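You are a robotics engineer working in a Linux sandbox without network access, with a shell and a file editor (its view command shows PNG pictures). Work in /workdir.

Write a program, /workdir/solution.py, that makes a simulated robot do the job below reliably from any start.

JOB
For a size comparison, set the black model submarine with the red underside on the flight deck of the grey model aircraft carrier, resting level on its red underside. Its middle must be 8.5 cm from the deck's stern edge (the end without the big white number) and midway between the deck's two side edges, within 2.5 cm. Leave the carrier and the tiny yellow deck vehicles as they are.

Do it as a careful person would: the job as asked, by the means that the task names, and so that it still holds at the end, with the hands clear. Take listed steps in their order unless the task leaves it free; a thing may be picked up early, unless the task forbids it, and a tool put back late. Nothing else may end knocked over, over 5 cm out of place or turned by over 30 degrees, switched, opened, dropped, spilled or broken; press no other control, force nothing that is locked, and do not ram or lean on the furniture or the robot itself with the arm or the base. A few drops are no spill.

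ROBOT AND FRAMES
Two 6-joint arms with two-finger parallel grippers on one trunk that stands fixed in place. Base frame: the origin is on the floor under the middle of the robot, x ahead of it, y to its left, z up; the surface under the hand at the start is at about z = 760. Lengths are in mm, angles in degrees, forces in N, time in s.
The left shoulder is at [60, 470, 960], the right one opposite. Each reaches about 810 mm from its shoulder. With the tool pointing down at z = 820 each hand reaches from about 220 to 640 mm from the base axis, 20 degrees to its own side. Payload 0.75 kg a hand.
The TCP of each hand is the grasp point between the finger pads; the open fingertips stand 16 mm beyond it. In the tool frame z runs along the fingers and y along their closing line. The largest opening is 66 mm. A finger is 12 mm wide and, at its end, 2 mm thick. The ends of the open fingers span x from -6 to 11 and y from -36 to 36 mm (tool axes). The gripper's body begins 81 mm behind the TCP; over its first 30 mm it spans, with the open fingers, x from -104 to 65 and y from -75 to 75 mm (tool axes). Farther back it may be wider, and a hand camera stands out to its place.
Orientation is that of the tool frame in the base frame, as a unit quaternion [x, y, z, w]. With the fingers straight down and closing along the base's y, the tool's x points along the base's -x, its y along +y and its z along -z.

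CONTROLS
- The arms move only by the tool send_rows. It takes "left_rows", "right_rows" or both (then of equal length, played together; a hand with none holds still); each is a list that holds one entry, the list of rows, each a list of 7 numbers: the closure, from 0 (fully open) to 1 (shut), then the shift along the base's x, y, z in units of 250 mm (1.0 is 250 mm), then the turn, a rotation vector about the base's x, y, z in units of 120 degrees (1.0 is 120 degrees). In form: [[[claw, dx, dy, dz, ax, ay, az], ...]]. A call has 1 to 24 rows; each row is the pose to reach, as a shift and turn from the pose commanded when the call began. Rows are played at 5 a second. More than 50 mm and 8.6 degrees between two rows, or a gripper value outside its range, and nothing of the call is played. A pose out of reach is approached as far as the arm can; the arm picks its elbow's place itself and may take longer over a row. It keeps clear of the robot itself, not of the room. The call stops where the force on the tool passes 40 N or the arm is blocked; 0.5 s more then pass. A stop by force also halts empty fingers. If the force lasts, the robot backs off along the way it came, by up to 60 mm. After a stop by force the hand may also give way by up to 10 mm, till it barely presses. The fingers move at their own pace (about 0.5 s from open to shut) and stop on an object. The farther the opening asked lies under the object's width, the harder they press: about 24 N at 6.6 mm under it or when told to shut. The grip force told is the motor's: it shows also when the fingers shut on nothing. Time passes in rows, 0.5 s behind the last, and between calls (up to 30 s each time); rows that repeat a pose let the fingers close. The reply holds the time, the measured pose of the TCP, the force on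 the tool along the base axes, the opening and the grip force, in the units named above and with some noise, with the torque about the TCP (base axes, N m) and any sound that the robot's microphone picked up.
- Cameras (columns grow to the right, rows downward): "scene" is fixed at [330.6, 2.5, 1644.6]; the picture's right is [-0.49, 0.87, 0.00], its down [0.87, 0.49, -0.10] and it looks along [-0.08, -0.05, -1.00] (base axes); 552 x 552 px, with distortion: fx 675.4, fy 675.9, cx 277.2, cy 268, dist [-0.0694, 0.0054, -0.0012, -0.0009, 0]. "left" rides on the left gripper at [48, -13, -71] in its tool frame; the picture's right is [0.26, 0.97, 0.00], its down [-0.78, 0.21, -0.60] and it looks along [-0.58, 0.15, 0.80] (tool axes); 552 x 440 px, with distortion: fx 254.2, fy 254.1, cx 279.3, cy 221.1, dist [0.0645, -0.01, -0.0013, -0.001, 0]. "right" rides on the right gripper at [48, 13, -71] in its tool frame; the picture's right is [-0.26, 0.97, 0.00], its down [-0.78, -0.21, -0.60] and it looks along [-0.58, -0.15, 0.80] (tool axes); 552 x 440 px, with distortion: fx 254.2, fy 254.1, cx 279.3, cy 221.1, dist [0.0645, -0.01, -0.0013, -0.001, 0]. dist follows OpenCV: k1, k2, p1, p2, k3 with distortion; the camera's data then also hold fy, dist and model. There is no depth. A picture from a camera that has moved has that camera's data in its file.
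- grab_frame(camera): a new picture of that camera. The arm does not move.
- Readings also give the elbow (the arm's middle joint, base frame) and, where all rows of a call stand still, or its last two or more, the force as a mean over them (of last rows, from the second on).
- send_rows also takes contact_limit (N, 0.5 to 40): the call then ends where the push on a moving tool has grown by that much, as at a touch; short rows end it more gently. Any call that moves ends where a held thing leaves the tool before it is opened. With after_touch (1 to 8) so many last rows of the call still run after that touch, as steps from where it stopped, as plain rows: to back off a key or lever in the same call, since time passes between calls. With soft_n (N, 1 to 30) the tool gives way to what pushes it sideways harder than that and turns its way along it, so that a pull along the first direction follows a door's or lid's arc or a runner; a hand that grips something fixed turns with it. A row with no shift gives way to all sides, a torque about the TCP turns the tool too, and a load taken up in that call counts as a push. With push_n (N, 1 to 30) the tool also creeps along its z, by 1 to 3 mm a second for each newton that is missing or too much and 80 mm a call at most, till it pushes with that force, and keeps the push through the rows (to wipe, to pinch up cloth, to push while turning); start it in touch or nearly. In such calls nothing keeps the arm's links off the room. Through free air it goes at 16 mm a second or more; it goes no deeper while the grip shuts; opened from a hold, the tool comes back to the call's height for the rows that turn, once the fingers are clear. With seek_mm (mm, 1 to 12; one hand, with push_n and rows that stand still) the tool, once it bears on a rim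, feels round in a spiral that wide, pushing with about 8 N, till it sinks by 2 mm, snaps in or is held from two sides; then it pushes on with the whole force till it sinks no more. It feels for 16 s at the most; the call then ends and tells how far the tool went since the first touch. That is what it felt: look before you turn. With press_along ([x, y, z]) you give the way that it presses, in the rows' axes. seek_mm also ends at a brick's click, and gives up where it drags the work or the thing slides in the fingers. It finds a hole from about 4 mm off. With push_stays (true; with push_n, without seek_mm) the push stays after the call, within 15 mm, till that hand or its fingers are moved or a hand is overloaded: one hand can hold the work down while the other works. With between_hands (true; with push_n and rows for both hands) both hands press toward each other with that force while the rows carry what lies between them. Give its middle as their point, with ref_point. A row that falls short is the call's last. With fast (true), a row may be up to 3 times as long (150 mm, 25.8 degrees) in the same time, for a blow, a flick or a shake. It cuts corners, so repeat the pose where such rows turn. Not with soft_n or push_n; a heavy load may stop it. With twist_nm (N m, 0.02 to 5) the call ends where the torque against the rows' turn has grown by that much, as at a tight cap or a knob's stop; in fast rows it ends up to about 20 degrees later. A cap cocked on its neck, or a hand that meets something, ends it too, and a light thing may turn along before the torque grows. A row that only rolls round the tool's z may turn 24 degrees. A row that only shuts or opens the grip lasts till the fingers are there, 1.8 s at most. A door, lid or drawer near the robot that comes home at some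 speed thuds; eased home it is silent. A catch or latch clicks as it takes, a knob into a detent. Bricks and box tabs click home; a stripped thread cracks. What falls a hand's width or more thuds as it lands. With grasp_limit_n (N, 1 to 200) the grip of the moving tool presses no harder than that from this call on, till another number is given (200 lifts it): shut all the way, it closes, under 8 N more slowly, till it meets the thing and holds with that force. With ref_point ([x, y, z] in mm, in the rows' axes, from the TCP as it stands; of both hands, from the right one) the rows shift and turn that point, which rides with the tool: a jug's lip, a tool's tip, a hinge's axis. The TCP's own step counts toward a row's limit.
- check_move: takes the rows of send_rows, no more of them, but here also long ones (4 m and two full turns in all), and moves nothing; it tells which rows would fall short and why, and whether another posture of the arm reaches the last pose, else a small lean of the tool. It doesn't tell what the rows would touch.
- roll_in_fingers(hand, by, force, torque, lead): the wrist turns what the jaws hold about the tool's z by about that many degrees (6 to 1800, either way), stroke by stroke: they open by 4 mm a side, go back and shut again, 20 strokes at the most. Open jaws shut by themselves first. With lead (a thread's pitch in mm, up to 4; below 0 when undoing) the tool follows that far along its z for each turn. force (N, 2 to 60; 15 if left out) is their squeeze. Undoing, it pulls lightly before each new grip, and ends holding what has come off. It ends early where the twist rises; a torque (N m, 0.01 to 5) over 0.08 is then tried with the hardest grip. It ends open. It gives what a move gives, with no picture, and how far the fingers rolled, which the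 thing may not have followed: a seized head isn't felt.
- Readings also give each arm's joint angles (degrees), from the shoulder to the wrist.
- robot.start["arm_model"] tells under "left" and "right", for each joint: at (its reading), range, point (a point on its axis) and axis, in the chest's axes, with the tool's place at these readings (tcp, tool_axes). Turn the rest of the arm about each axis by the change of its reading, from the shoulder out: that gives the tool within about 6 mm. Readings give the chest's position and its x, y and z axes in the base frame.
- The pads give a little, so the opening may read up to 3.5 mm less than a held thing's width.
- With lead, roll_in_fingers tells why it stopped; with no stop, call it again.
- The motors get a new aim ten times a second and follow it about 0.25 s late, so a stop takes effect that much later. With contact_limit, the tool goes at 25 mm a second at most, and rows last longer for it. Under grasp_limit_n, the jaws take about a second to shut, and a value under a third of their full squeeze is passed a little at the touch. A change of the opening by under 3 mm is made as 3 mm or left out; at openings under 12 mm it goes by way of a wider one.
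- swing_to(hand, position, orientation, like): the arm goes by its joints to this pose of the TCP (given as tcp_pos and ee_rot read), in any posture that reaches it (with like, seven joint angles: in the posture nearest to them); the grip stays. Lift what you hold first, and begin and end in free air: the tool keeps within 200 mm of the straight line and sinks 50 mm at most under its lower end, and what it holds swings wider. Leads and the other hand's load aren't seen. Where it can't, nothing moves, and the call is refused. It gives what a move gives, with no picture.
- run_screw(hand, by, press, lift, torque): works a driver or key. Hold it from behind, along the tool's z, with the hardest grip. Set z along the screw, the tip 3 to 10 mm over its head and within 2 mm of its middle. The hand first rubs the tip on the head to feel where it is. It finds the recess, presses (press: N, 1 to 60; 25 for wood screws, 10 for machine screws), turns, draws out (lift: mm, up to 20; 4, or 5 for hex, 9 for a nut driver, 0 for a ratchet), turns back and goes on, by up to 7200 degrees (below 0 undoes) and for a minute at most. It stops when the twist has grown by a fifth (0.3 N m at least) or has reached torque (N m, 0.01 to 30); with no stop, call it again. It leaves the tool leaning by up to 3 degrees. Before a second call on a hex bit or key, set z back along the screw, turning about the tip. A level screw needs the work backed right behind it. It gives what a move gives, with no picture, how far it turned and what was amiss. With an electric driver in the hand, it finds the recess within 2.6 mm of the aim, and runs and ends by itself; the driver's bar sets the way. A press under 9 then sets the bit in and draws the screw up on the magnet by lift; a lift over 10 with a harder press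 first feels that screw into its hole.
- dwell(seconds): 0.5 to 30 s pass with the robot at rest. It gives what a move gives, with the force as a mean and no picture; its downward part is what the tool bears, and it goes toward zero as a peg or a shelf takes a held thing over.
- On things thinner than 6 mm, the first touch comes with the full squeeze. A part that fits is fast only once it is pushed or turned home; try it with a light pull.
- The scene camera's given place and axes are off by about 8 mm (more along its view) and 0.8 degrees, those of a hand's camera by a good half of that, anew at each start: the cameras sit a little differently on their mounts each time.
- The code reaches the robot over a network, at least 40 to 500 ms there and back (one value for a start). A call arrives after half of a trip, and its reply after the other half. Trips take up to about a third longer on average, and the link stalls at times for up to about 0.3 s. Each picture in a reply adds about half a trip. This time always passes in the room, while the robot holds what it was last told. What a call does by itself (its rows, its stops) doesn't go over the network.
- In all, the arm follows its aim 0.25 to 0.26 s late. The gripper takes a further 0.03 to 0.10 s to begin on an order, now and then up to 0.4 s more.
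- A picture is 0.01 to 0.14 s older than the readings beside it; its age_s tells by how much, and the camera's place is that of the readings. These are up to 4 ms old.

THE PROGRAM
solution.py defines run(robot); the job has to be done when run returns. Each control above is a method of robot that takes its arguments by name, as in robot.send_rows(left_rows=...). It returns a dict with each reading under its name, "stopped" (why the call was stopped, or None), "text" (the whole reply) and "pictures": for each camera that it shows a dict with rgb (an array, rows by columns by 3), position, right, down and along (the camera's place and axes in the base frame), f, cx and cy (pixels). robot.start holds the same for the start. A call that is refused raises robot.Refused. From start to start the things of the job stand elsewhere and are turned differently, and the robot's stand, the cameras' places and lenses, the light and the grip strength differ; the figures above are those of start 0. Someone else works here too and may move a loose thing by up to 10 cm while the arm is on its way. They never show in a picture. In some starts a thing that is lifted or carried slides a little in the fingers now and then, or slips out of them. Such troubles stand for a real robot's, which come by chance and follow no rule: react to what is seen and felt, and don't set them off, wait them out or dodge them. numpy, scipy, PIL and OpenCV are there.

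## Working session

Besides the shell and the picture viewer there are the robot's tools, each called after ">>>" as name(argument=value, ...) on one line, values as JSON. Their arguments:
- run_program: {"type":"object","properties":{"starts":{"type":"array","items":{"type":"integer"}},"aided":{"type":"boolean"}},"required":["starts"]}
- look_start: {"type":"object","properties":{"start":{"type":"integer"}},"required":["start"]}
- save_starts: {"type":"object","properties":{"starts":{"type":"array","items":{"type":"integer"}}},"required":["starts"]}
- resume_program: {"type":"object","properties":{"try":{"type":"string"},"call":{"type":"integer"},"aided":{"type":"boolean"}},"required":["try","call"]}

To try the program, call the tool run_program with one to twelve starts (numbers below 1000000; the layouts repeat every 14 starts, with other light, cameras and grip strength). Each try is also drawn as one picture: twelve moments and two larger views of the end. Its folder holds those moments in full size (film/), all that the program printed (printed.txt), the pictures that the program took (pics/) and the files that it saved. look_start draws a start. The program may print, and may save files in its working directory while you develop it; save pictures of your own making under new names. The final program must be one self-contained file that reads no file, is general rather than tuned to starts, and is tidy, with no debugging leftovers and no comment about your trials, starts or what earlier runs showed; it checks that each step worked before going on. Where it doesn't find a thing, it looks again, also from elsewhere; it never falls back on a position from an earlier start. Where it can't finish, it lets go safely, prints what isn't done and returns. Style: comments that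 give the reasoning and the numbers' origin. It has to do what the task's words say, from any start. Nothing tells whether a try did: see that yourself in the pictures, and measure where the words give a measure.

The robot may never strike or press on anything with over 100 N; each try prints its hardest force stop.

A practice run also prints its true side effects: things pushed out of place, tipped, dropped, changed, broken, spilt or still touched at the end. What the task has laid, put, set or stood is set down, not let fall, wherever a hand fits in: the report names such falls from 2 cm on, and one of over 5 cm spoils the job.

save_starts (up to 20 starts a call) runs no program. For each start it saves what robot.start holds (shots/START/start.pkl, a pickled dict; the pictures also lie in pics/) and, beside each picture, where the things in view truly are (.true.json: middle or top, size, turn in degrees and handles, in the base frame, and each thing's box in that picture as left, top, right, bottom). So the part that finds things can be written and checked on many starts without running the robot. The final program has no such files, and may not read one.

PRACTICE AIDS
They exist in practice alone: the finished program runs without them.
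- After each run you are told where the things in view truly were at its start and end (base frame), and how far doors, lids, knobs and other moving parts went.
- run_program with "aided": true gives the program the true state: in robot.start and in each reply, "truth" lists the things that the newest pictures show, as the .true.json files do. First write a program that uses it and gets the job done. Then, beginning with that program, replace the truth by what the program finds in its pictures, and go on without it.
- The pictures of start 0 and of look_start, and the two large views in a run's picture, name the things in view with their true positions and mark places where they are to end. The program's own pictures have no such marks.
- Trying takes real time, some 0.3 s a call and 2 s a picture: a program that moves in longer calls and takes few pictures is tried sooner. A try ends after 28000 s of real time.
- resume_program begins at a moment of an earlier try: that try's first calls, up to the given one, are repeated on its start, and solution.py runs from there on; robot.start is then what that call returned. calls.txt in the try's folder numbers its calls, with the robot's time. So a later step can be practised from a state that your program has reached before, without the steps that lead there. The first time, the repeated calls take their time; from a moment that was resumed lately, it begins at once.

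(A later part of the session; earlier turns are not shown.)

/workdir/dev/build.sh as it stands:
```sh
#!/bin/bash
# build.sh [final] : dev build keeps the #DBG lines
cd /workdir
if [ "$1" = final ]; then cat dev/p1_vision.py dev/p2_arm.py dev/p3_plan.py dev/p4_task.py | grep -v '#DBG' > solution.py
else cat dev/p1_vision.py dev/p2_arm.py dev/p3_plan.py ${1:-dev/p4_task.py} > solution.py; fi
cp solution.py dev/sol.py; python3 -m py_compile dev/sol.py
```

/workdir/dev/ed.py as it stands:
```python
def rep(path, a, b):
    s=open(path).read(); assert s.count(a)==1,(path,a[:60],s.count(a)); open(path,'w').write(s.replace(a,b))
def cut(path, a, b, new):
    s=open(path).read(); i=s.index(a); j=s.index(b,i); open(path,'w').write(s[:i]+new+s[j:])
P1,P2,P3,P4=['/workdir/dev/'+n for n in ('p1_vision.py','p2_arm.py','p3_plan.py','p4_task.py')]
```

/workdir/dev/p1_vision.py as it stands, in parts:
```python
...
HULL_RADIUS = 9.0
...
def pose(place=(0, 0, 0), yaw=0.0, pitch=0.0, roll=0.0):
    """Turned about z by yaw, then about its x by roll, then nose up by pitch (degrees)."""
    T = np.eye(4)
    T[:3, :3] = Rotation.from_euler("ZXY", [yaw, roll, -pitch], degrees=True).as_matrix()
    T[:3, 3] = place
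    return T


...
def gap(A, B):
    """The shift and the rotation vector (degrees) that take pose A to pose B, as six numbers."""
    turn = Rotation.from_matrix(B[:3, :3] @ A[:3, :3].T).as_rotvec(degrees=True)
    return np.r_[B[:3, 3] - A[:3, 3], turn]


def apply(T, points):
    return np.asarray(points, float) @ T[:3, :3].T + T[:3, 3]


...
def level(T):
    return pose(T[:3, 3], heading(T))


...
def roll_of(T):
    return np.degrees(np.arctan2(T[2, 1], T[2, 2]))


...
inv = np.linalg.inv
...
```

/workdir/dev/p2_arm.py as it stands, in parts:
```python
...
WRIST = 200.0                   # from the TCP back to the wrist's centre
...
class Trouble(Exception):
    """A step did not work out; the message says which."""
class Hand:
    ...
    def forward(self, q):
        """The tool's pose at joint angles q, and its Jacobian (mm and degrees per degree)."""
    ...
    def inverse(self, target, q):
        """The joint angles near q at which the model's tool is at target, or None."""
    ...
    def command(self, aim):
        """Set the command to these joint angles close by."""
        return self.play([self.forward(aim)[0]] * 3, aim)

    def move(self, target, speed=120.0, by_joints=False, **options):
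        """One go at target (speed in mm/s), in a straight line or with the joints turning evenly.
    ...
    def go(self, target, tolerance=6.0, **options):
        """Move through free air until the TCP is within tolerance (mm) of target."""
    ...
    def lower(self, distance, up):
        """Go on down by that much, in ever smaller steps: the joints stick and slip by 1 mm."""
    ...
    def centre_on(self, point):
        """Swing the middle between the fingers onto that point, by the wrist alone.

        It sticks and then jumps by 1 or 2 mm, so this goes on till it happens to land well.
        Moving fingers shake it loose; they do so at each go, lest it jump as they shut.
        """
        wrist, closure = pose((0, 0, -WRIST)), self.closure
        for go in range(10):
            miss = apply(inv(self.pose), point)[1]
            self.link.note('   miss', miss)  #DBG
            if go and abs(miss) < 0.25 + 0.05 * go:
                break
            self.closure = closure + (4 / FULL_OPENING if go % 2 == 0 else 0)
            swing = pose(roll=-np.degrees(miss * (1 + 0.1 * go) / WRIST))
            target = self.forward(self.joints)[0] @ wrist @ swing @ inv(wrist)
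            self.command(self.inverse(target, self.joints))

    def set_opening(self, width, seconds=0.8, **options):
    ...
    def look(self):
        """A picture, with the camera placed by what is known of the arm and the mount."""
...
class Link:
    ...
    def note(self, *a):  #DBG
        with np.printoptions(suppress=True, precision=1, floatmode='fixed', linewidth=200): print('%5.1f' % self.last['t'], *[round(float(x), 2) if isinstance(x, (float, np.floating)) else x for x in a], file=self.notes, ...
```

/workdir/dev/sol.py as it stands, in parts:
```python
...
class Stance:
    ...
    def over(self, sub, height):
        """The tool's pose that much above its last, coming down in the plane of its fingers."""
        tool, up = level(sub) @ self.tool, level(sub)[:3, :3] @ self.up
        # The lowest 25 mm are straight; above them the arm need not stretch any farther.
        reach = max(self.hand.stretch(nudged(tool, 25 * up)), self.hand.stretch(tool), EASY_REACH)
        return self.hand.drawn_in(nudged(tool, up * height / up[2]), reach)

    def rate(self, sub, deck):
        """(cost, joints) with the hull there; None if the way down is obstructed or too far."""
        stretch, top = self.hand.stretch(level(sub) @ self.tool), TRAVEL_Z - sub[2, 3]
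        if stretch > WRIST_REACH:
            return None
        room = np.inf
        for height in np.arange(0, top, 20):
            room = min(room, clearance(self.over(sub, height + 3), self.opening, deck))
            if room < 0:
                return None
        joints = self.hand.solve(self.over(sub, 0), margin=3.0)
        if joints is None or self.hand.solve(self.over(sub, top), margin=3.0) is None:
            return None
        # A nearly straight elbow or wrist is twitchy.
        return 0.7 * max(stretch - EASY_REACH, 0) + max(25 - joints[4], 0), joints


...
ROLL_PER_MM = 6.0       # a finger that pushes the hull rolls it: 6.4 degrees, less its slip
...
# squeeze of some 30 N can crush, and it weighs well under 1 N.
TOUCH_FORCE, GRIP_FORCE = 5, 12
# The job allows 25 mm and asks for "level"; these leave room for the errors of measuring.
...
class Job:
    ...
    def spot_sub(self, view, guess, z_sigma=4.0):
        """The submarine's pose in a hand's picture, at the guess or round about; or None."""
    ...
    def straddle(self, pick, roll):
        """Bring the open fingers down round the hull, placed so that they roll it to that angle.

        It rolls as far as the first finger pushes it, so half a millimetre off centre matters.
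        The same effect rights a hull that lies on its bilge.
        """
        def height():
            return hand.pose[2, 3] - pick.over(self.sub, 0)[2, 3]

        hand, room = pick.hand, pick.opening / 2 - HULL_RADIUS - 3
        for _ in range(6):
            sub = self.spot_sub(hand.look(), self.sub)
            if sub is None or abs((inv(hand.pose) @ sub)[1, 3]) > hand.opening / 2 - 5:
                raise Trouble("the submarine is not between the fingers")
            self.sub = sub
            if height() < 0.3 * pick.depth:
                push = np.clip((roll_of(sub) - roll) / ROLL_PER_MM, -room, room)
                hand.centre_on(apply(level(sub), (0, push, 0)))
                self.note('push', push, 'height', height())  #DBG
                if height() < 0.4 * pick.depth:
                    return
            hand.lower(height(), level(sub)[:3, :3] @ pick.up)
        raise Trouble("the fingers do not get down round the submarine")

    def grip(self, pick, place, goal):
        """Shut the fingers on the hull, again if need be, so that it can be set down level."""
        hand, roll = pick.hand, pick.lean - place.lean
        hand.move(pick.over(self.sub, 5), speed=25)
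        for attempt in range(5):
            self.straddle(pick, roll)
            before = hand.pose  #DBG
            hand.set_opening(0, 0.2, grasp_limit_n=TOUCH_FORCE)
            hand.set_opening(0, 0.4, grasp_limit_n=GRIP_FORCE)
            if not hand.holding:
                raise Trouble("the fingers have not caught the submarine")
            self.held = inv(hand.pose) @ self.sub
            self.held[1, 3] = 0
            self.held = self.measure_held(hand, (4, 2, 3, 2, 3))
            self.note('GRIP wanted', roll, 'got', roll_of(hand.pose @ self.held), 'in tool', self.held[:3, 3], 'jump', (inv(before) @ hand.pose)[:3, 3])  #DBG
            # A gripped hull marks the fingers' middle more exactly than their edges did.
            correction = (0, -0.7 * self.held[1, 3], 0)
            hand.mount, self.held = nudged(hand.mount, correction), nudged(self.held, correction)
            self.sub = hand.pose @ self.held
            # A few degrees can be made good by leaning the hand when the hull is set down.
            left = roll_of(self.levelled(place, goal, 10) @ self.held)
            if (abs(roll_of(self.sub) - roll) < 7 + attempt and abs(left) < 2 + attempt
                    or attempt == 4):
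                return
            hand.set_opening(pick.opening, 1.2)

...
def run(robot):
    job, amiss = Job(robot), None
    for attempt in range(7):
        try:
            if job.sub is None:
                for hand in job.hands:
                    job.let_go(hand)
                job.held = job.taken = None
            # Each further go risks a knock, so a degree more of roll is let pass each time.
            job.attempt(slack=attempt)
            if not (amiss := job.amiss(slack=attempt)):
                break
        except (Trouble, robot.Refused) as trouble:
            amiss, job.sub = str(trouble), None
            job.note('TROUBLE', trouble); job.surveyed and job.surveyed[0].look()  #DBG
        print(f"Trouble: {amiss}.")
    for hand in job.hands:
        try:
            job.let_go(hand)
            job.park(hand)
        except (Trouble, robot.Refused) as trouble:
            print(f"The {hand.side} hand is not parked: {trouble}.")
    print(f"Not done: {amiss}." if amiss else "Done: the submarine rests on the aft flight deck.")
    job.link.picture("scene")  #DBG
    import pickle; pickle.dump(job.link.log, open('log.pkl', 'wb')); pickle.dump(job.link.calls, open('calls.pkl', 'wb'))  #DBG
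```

```bash
cd /workdir; python3 dev/x3.py v runs/017_start41 | cut -c1-190
```

```text
runs/017_start41 start [ 328.60  132.50  988.10] [ 0.00  1.00  0.00 -0.00]
off [ 0.42 -1.85  8.53  1.01 -0.64  0.03] play [ 0.19  1.08  0.36  0.19  0.27  0.16] const [ 0.08 -1.36 -0.35  0.24 -0.17  0.12]
rms [np.float64(0.08), np.float64(0.41), np.float64(0.34), np.float64(0.21), np.float64(0.24), np.float64(0.35)]
  1   4.6 s dq [-55.14 -25.96  16.26   0.66   9.55 -55.18] lead [-0.27 -0.45  0.60  0.16  0.34 -0.13] 66 [ -4 -11 100   1  92  -4]
  2   6.8 s dq [-17.57  -8.77   5.64   0.23   2.84 -17.40] lead [-0.19  0.13  0.21  0.08  0.60 -0.15] 66 [-21 -19 105   1  94 -21]
  5  42.7 s dq [-0.29 -0.40  0.25  0.21  0.24 -0.15] lead [ 0.09  0.53 -0.05 -0.13  0.36 -0.00] 40 [-21 -20 105   1  95 -21]
  6  47.3 s dq [ 24.48  19.39 -15.50  14.99 -18.44  56.21] lead [ 0.33  1.05 -0.32  0.11 -0.18  0.31] 40 [  3   0  90  16  76  35]
  7  51.9 s dq [ 25.95  20.24 -17.63  13.89 -17.68  60.63] lead [ 0.17  1.03 -0.30  0.26 -0.60  0.13] 40 [ 29  20  72  30  59  96]
  8  53.8 s dq [ 6.30  5.10 -4.68  3.29 -4.10 15.58] lead [ 0.20  1.09 -0.36  0.39 -0.65 -0.14] 40 [  35   25   68   33   54  111]
  9  55.2 s dq [-0.62 -1.74  1.72  3.02 -1.21 -2.46] lead [-0.10 -1.12  0.28  0.18 -0.03 -0.20] 40 [  35   23   69   36   53  109]
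 10  56.3 d dq [-0.02 -0.03 -0.01 -0.01  0.05  0.01] lead [-0.08 -1.09  0.28  0.19 -0.07 -0.21] 40 [  35   23   69   36   53  109]
 11  60.4 s dq [ 1.95 11.89 -6.41  1.03 -1.28  3.86] lead [ 0.15  0.96 -0.39  0.17  0.02  0.28] 40 [  37   35   63   37   52  112]
 12  61.5 d dq [ 0.01  0.02 -0.01 -0.00 -0.01  0.00] lead [ 0.14  0.95 -0.38  0.17  0.03  0.28] 40 [  37   35   63   37   52  113]
 13  64.9 s dq [ 1.41 10.47 -7.94 -1.12  2.01  2.83] lead [ 0.08  1.02 -0.56 -0.18  0.25  0.03] 40 [  38   46   55   36   54  115]
 14  66.0 d dq [ 0.02  0.03 -0.07 -0.03  0.03  0.05] lead [ 0.07  1.00 -0.49 -0.15  0.22 -0.02] 40 [  38   46   55   36   54  115]
 15  73.9 s dq [ 0.17 -3.60 -1.99 -2.22  4.86  4.06] lead [ 0.14 -1.52 -0.30 -0.16 -0.05  0.04] 40 [  38   42   53   34   59  119]
 16  75.5 s dq [ 0.00 -0.17 -0.24  0.05 -0.14 -0.29] lead [ 0.14 -1.29 -0.17 -0.22  0.12  0.35] 28 [  38   42   53   34   59  119]
 17  79.3 s dq [ 11.83 -23.64  37.56   0.69 -17.44   1.54] lead [ 0.13 -0.95 -0.07 -0.34  0.23  0.16] 28 [  50   18   90   35   41  121]
 18  80.3 d dq [ 0.01 -0.04  0.06  0.01 -0.02 -0.00] lead [ 0.12 -0.92 -0.13 -0.35  0.25  0.16] 28 [  50   18   90   35   41  121]
 19  83.7 s dq [ -0.83   8.06   6.16  11.52 -10.69 -14.72] lead [-0.07  1.24  0.12 -0.17 -0.19 -0.14] 28 [  49   26   96   46   31  106]
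 20  84.8 d dq [-0.04  0.05 -0.03  0.01  0.12 -0.10] lead [-0.03  1.19  0.15 -0.18 -0.31 -0.04] 28 [  49   26   96   46   31  106]
 21  87.4 s dq [ -0.60   6.72   1.08  11.91  -4.81 -13.37] lead [-0.04  1.17 -0.04 -0.09 -0.18  0.11] 28 [ 49  33  98  58  26  92]
 22  88.5 d dq [-0.02  0.02  0.05  0.11 -0.02 -0.13] lead [-0.02  1.16 -0.08 -0.20 -0.16  0.24] 28 [ 48  33  98  58  26  92]
 23  91.3 s dq [-0.07  4.18 -0.77  6.08 -1.30 -6.47] lead [-0.01  1.02 -0.23  0.25 -0.42 -0.39] 28 [ 48  37  97  64  25  86]
 24  92.4 d dq [ 0.03  0.01 -0.09 -0.32 -0.07  0.32] lead [-0.05  1.01 -0.14  0.57 -0.36 -0.71] 28 [ 48  37  97  64  24  86]
 25  95.7 s dq [-0.47  2.81 -0.24  5.53 -0.98 -6.29] lead [-0.01  1.00 -0.25  0.50 -0.47 -0.61] 28 [ 48  40  96  70  24  80]
 26  96.7 d dq [-0.01 -0.00  0.04  0.39 -0.10 -0.32] lead [ 0.00  1.00 -0.29  0.12 -0.38 -0.29] 28 [ 48  40  96  70  23  80]
 27  99.5 s dq [-0.10  0.29 -0.16  0.28  0.02 -0.38] lead [ 0.09  1.01 -0.20  0.36 -0.46 -0.49] 28 [ 48  40  96  70  23  79]
 28 100.7 s dq [-0.01  0.09 -0.11  0.17 -0.04 -0.19] lead [ 0.09  1.07 -0.12  0.44 -0.46 -0.58] 28 [ 48  40  96  70  23  79]
 29 101.9 s dq [-0.01  0.08 -0.00  0.47 -0.05 -0.57] lead [ 0.09  1.13 -0.16  0.22 -0.44 -0.29] 28 [ 48  41  96  71  23  78]
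 30 103.0 s dq [ 0.07  0.25  0.12  0.40 -0.23 -0.39] lead [ 0.02  1.02 -0.31  0.07 -0.24 -0.18] 28 [ 48  41  96  71  23  78]
 31 104.2 s dq [-0.09  0.07  0.02  0.74 -0.23 -0.89] lead [ 0.01  0.11  0.21 -0.47  0.11  0.45] 28 [ 48  41  96  72  23  77]
 32 105.3 d dq [ 0.05 -0.05  0.08  0.02 -0.16  0.06] lead [-0.04  0.16  0.13 -0.50  0.27  0.40] 28 [ 48  41  96  72  23  77]
 33 108.1 s dq [-0.02  0.01 -0.01 -0.47  0.63  0.57] lead [-0.02  0.14  0.25 -0.03  0.24 -0.21] 24 [ 48  41  96  72  23  78]
 34 109.3 s dq [-0.11  0.01  0.03  0.64  0.16 -0.58] lead [-0.01  0.04  0.32 -0.46  0.11  0.29] 28 [ 48  41  96  72  24  77]
 35 110.5 s dq [-0.03  0.01  0.08  0.60  0.07 -0.67] lead [ 0.02  0.03  0.24 -0.78  0.45  0.78] 24 [ 48  41  97  73  24  77]
 36 111.7 s dq [-0.08  0.05 -0.03 -0.33  0.58  0.61] lead [ 0.01 -0.03  0.38  0.12  0.03 -0.03] 28 [ 48  41  97  72  24  77]
 37 112.8 s dq [ 0.02 -0.04  0.13  0.37 -0.06 -0.03] lead [-0.01  0.01  0.25 -0.36  0.06  0.33] 24 [ 48  41  97  73  24  77]
 38 114.2 s dq [-0.02 -0.06  0.11 -0.31 -0.01  0.61] lead [ 0.01  0.07  0.14 -0.05  0.06 -0.27] 18 [ 48  41  97  73  24  78]
 39 115.5 s dq [-0.01  0.00  0.16  1.17  0.04 -1.57] lead [ 0.02  0.06 -0.02 -1.21  0.03  1.29] 17 [ 48  41  97  74  24  76]
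 40 116.6 d dq [ 0.01 -0.01  0.06  0.05 -0.05  0.02] lead [ 0.02  0.07 -0.07 -1.26  0.08  1.27] 17 [ 48  41  97  74  24  76]
 41 120.8 s dq [ 0.85 -2.96  0.51 -7.58 -0.78  8.49] lead [ 0.21 -1.23  0.20 -0.61 -0.05  0.58] 17 [ 48  38  97  66  23  85]
 42 121.9 d dq [-0.00 -0.04  0.01 -0.13  0.04  0.05] lead [ 0.21 -1.19  0.19 -0.48 -0.09  0.53] 17 [ 48  38  97  66  23  85]
 43 124.7 s dq [ 1.14  2.83 -6.57 -7.03  4.97 10.78] lead [ 0.28  1.02 -0.50 -0.04  0.34  0.17] 17 [ 50  41  91  59  28  95]
 44 125.8 d dq [ 0.01  0.03 -0.07  0.00  0.04 -0.05] lead [ 0.28  0.99 -0.43 -0.04  0.31  0.22] 17 [ 50  41  91  59  28  95]
 45 129.6 s dq [  0.21  -9.47  -3.22 -14.59   8.32  17.47] lead [ 0.13 -1.32 -0.31  0.13  0.18  0.09] 17 [  50   31   88   44   37  113]
 46 130.7 d dq [-0.02 -0.05  0.06  0.29 -0.09 -0.17] lead [ 0.16 -1.27 -0.38 -0.16  0.27  0.27] 17 [  50   31   88   45   37  113]
 47 135.0 s dq [-10.15  18.96 -34.56 -10.86  12.36  14.56] lead [-0.24  1.33 -1.44 -0.14  0.79  0.30] 17 [  40   50   53   34   49  127]
 48 136.1 d dq [-0.01  0.03 -0.10 -0.03  0.06  0.03] lead [-0.23  1.30 -1.35 -0.12  0.73  0.27] 17 [  40   50   53   34   49  127]
 49 139.3 s dq [-0.38  0.06  0.35  0.33 -0.27 -1.25] lead [-0.11 -1.15  0.43  0.01 -0.32 -0.25] 17 [  39   50   53   34   49  126]
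 50 140.4 d dq [-0.05 -0.01  0.06  0.18  0.02 -0.15] lead [-0.06 -1.14  0.38 -0.17 -0.34 -0.11] 17 [  39   50   53   34   49  126]
 51 143.2 s dq [-0.01  0.60  2.25  1.36 -2.52 -2.48] lead [ 0.27  0.91  0.18 -0.42 -0.33  0.30] 17 [  39   51   56   36   46  123]
 52 144.3 d dq [ 0.06  0.00  0.08 -0.12 -0.17  0.15] lead [ 0.21  0.91  0.10 -0.30 -0.16  0.15] 17 [  39   51   56   36   46  124]
 53 146.2 s dq [-0.04  0.17  0.25  0.39 -0.25 -0.53] lead [ 0.24  0.98  0.04 -0.44 -0.27  0.32] 17 [  39   51   56   36   46  123]
 54 147.4 s dq [ 0.02  0.11  0.13  0.13 -0.20 -0.17] lead [ 0.22  0.98 -0.00 -0.46 -0.23  0.33] 17 [  39   51   56   36   46  123]
 55 148.6 s dq [ 0.03  0.00  0.16  0.08 -0.15 -0.09] lead [ 0.19  1.06 -0.11 -0.46 -0.18  0.32] 17 [  39   51   56   36   45  123]
 56 149.7 s dq [ 0.01  0.02 -0.24 -0.32  0.05  0.09] lead [ 0.07 -0.01 -0.18 -0.06 -0.06  0.13] 17 [  39   51   56   36   46  123]
 57 152.1 s dq [-0.02  0.00  0.20  0.23 -0.39 -0.23] lead [ 0.10 -0.02 -0.37 -0.29  0.32  0.36] 28 [  39   51   56   36   45  123]
 58 153.2 d dq [ 0.01 -0.02  0.04  0.01 -0.02 -0.01] lead [ 0.09  0.00 -0.41 -0.30  0.34  0.37] 28 [  39   51   56   36   45  123]
 59 155.4 s dq [ 0.02 -0.90 -2.54 -2.26  2.61  2.88] lead [ 0.11 -1.96  0.12 -0.18  0.18  0.15] 28 [  39   50   54   34   48  126]
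 60 157.2 s dq [ 0.01 -0.02 -0.17 -0.01  0.14  0.28] lead [ 0.10 -1.92  0.25 -0.19  0.05 -0.11] 46 [  39   50   54   34   48  126]
 61 159.2 s dq [ 0.06 -3.52 -1.54 -1.41  5.23  3.70] lead [ 0.04 -1.78 -0.17 -0.11  0.15  0.16] 46 [  39   47   52   32   53  130]
 62 160.2 d dq [ 0.00 -0.07 -0.02  0.04 -0.03 -0.08] lead [ 0.04 -1.69 -0.18 -0.15  0.19  0.25] 46 [  39   47   52   32   53  129]
 63 163.7 s dq [ 0.00 -4.06 -0.78 -1.81  4.12  3.18] lead [ 0.04 -1.60 -0.27 -0.02  0.21  0.05] 46 [  39   42   51   31   57  133]
 64 168.3 s dq [-23.40 -22.05  16.58  -9.09  17.45 -57.27] lead [-0.27 -1.14  0.50 -0.17  0.47 -0.66] 46 [ 16  20  68  22  75  75]
 65 173.0 s dq [-24.02 -23.53  19.10 -12.38  17.93 -60.30] lead [-0.05 -0.71  0.91 -0.43  0.07 -0.24] 46 [-8 -3 87  9 93 15]
 66 176.2 s dq [-12.24 -13.81  12.40  -7.99   7.78 -32.81] lead [-0.12 -0.17  0.71 -0.36  0.25 -0.12] 46 [-20 -17  99   1 100 -18]
```

```bash
cd /workdir/dev; cat > e14.py <<'E'
from ed import *
rep(P2,"""            swing = pose(roll=-np.degrees(miss * (1 + 0.1 * go) / WRIST))
            target = self.forward(self.joints)[0] @ wrist @ swing @ inv(wrist)
            self.command(self.inverse(target, self.joints))
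""","""            # From the command, not the readings, or the other joints would creep on at each go.
            swing = pose(roll=-np.degrees(miss * (0.5 if go else 0.9) / WRIST))
            target = self.forward(self.aim)[0] @ wrist @ swing @ inv(wrist)
            self.command(self.inverse(target, self.aim))
""")
rep(P4,"""        def height():
            return hand.pose[2, 3] - pick.over(self.sub, 0)[2, 3]

        hand, room = pick.hand, pick.opening / 2 - HULL_RADIUS - 3
        for _ in range(6):
            sub = self.spot_sub(hand.look(), self.sub)
            if sub is None or abs((inv(hand.pose) @ sub)[1, 3]) > hand.opening / 2 - 5:
                raise Trouble("the submarine is not between the fingers")
            self.sub = sub
            if height() < 0.3 * pick.depth:
                push = np.clip((roll_of(sub) - roll) / ROLL_PER_MM, -room, room)
                hand.centre_on(apply(level(sub), (0, push, 0)))
                self.note('push', push, 'height', height())  #DBG
                if height() < 0.4 * pick.depth:
                    return
            hand.lower(height(), level(sub)[:3, :3] @ pick.up)
        raise""","""        hand, room = pick.hand, pick.opening / 2 - HULL_RADIUS - 3
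        for _ in range(4):
            sub = self.spot_sub(hand.look(), self.sub)
            if sub is None or abs((inv(hand.pose) @ sub)[1, 3]) > hand.opening / 2 - 5:
                raise Trouble("the submarine is not between the fingers")
            self.sub = sub
            if pick.height(sub) < 0.3 * pick.depth:
                push = np.clip((roll_of(sub) - roll) / ROLL_PER_MM, -room, room)
                before = hand.pose  #DBG
                hand.centre_on(apply(level(sub), (0, push, 0)))
                self.note('push', push, 'height', pick.height(sub), 'drift', gap(level(sub) @ pick.tool, before)[:3] @ level(sub)[:3, :3], gap(before, hand.pose)[:3] @ level(sub)[:3, :3])  #DBG
                if pick.height(sub) < 0.4 * pick.depth:
                    return
            pick.descend(sub)
        raise""")
rep(P4,"""        hand.move(pick.over(self.sub, 5), speed=25)
""","""        hand.move(pick.over(self.sub, 6), speed=25)
        pick.descend(self.sub)
""")
rep(P3,"""    def rate(self, sub, deck):""","""    def height(self, sub):
        return self.hand.pose[2, 3] - self.over(sub, 0)[2, 3]

    def descend(self, sub):
        \"\"\"The last few millimetres, less the one by which the arm sinks on afterwards.\"\"\"
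        self.hand.lower(self.height(sub) - 1, level(sub)[:3, :3] @ self.up)

    def rate(self, sub, deck):""")
rep(P4,"TOUCH_FORCE, GRIP_FORCE = 5, 12","TOUCH_FORCE, GRIP_FORCE = 5, 16")
rep(P4,"""        print(f"Trouble: {amiss}.")
    for hand""","""        print(f"Not yet done: {amiss}.")
    for hand""")
E
python3 e14.py; ./build.sh
```

```text
(no output)
```

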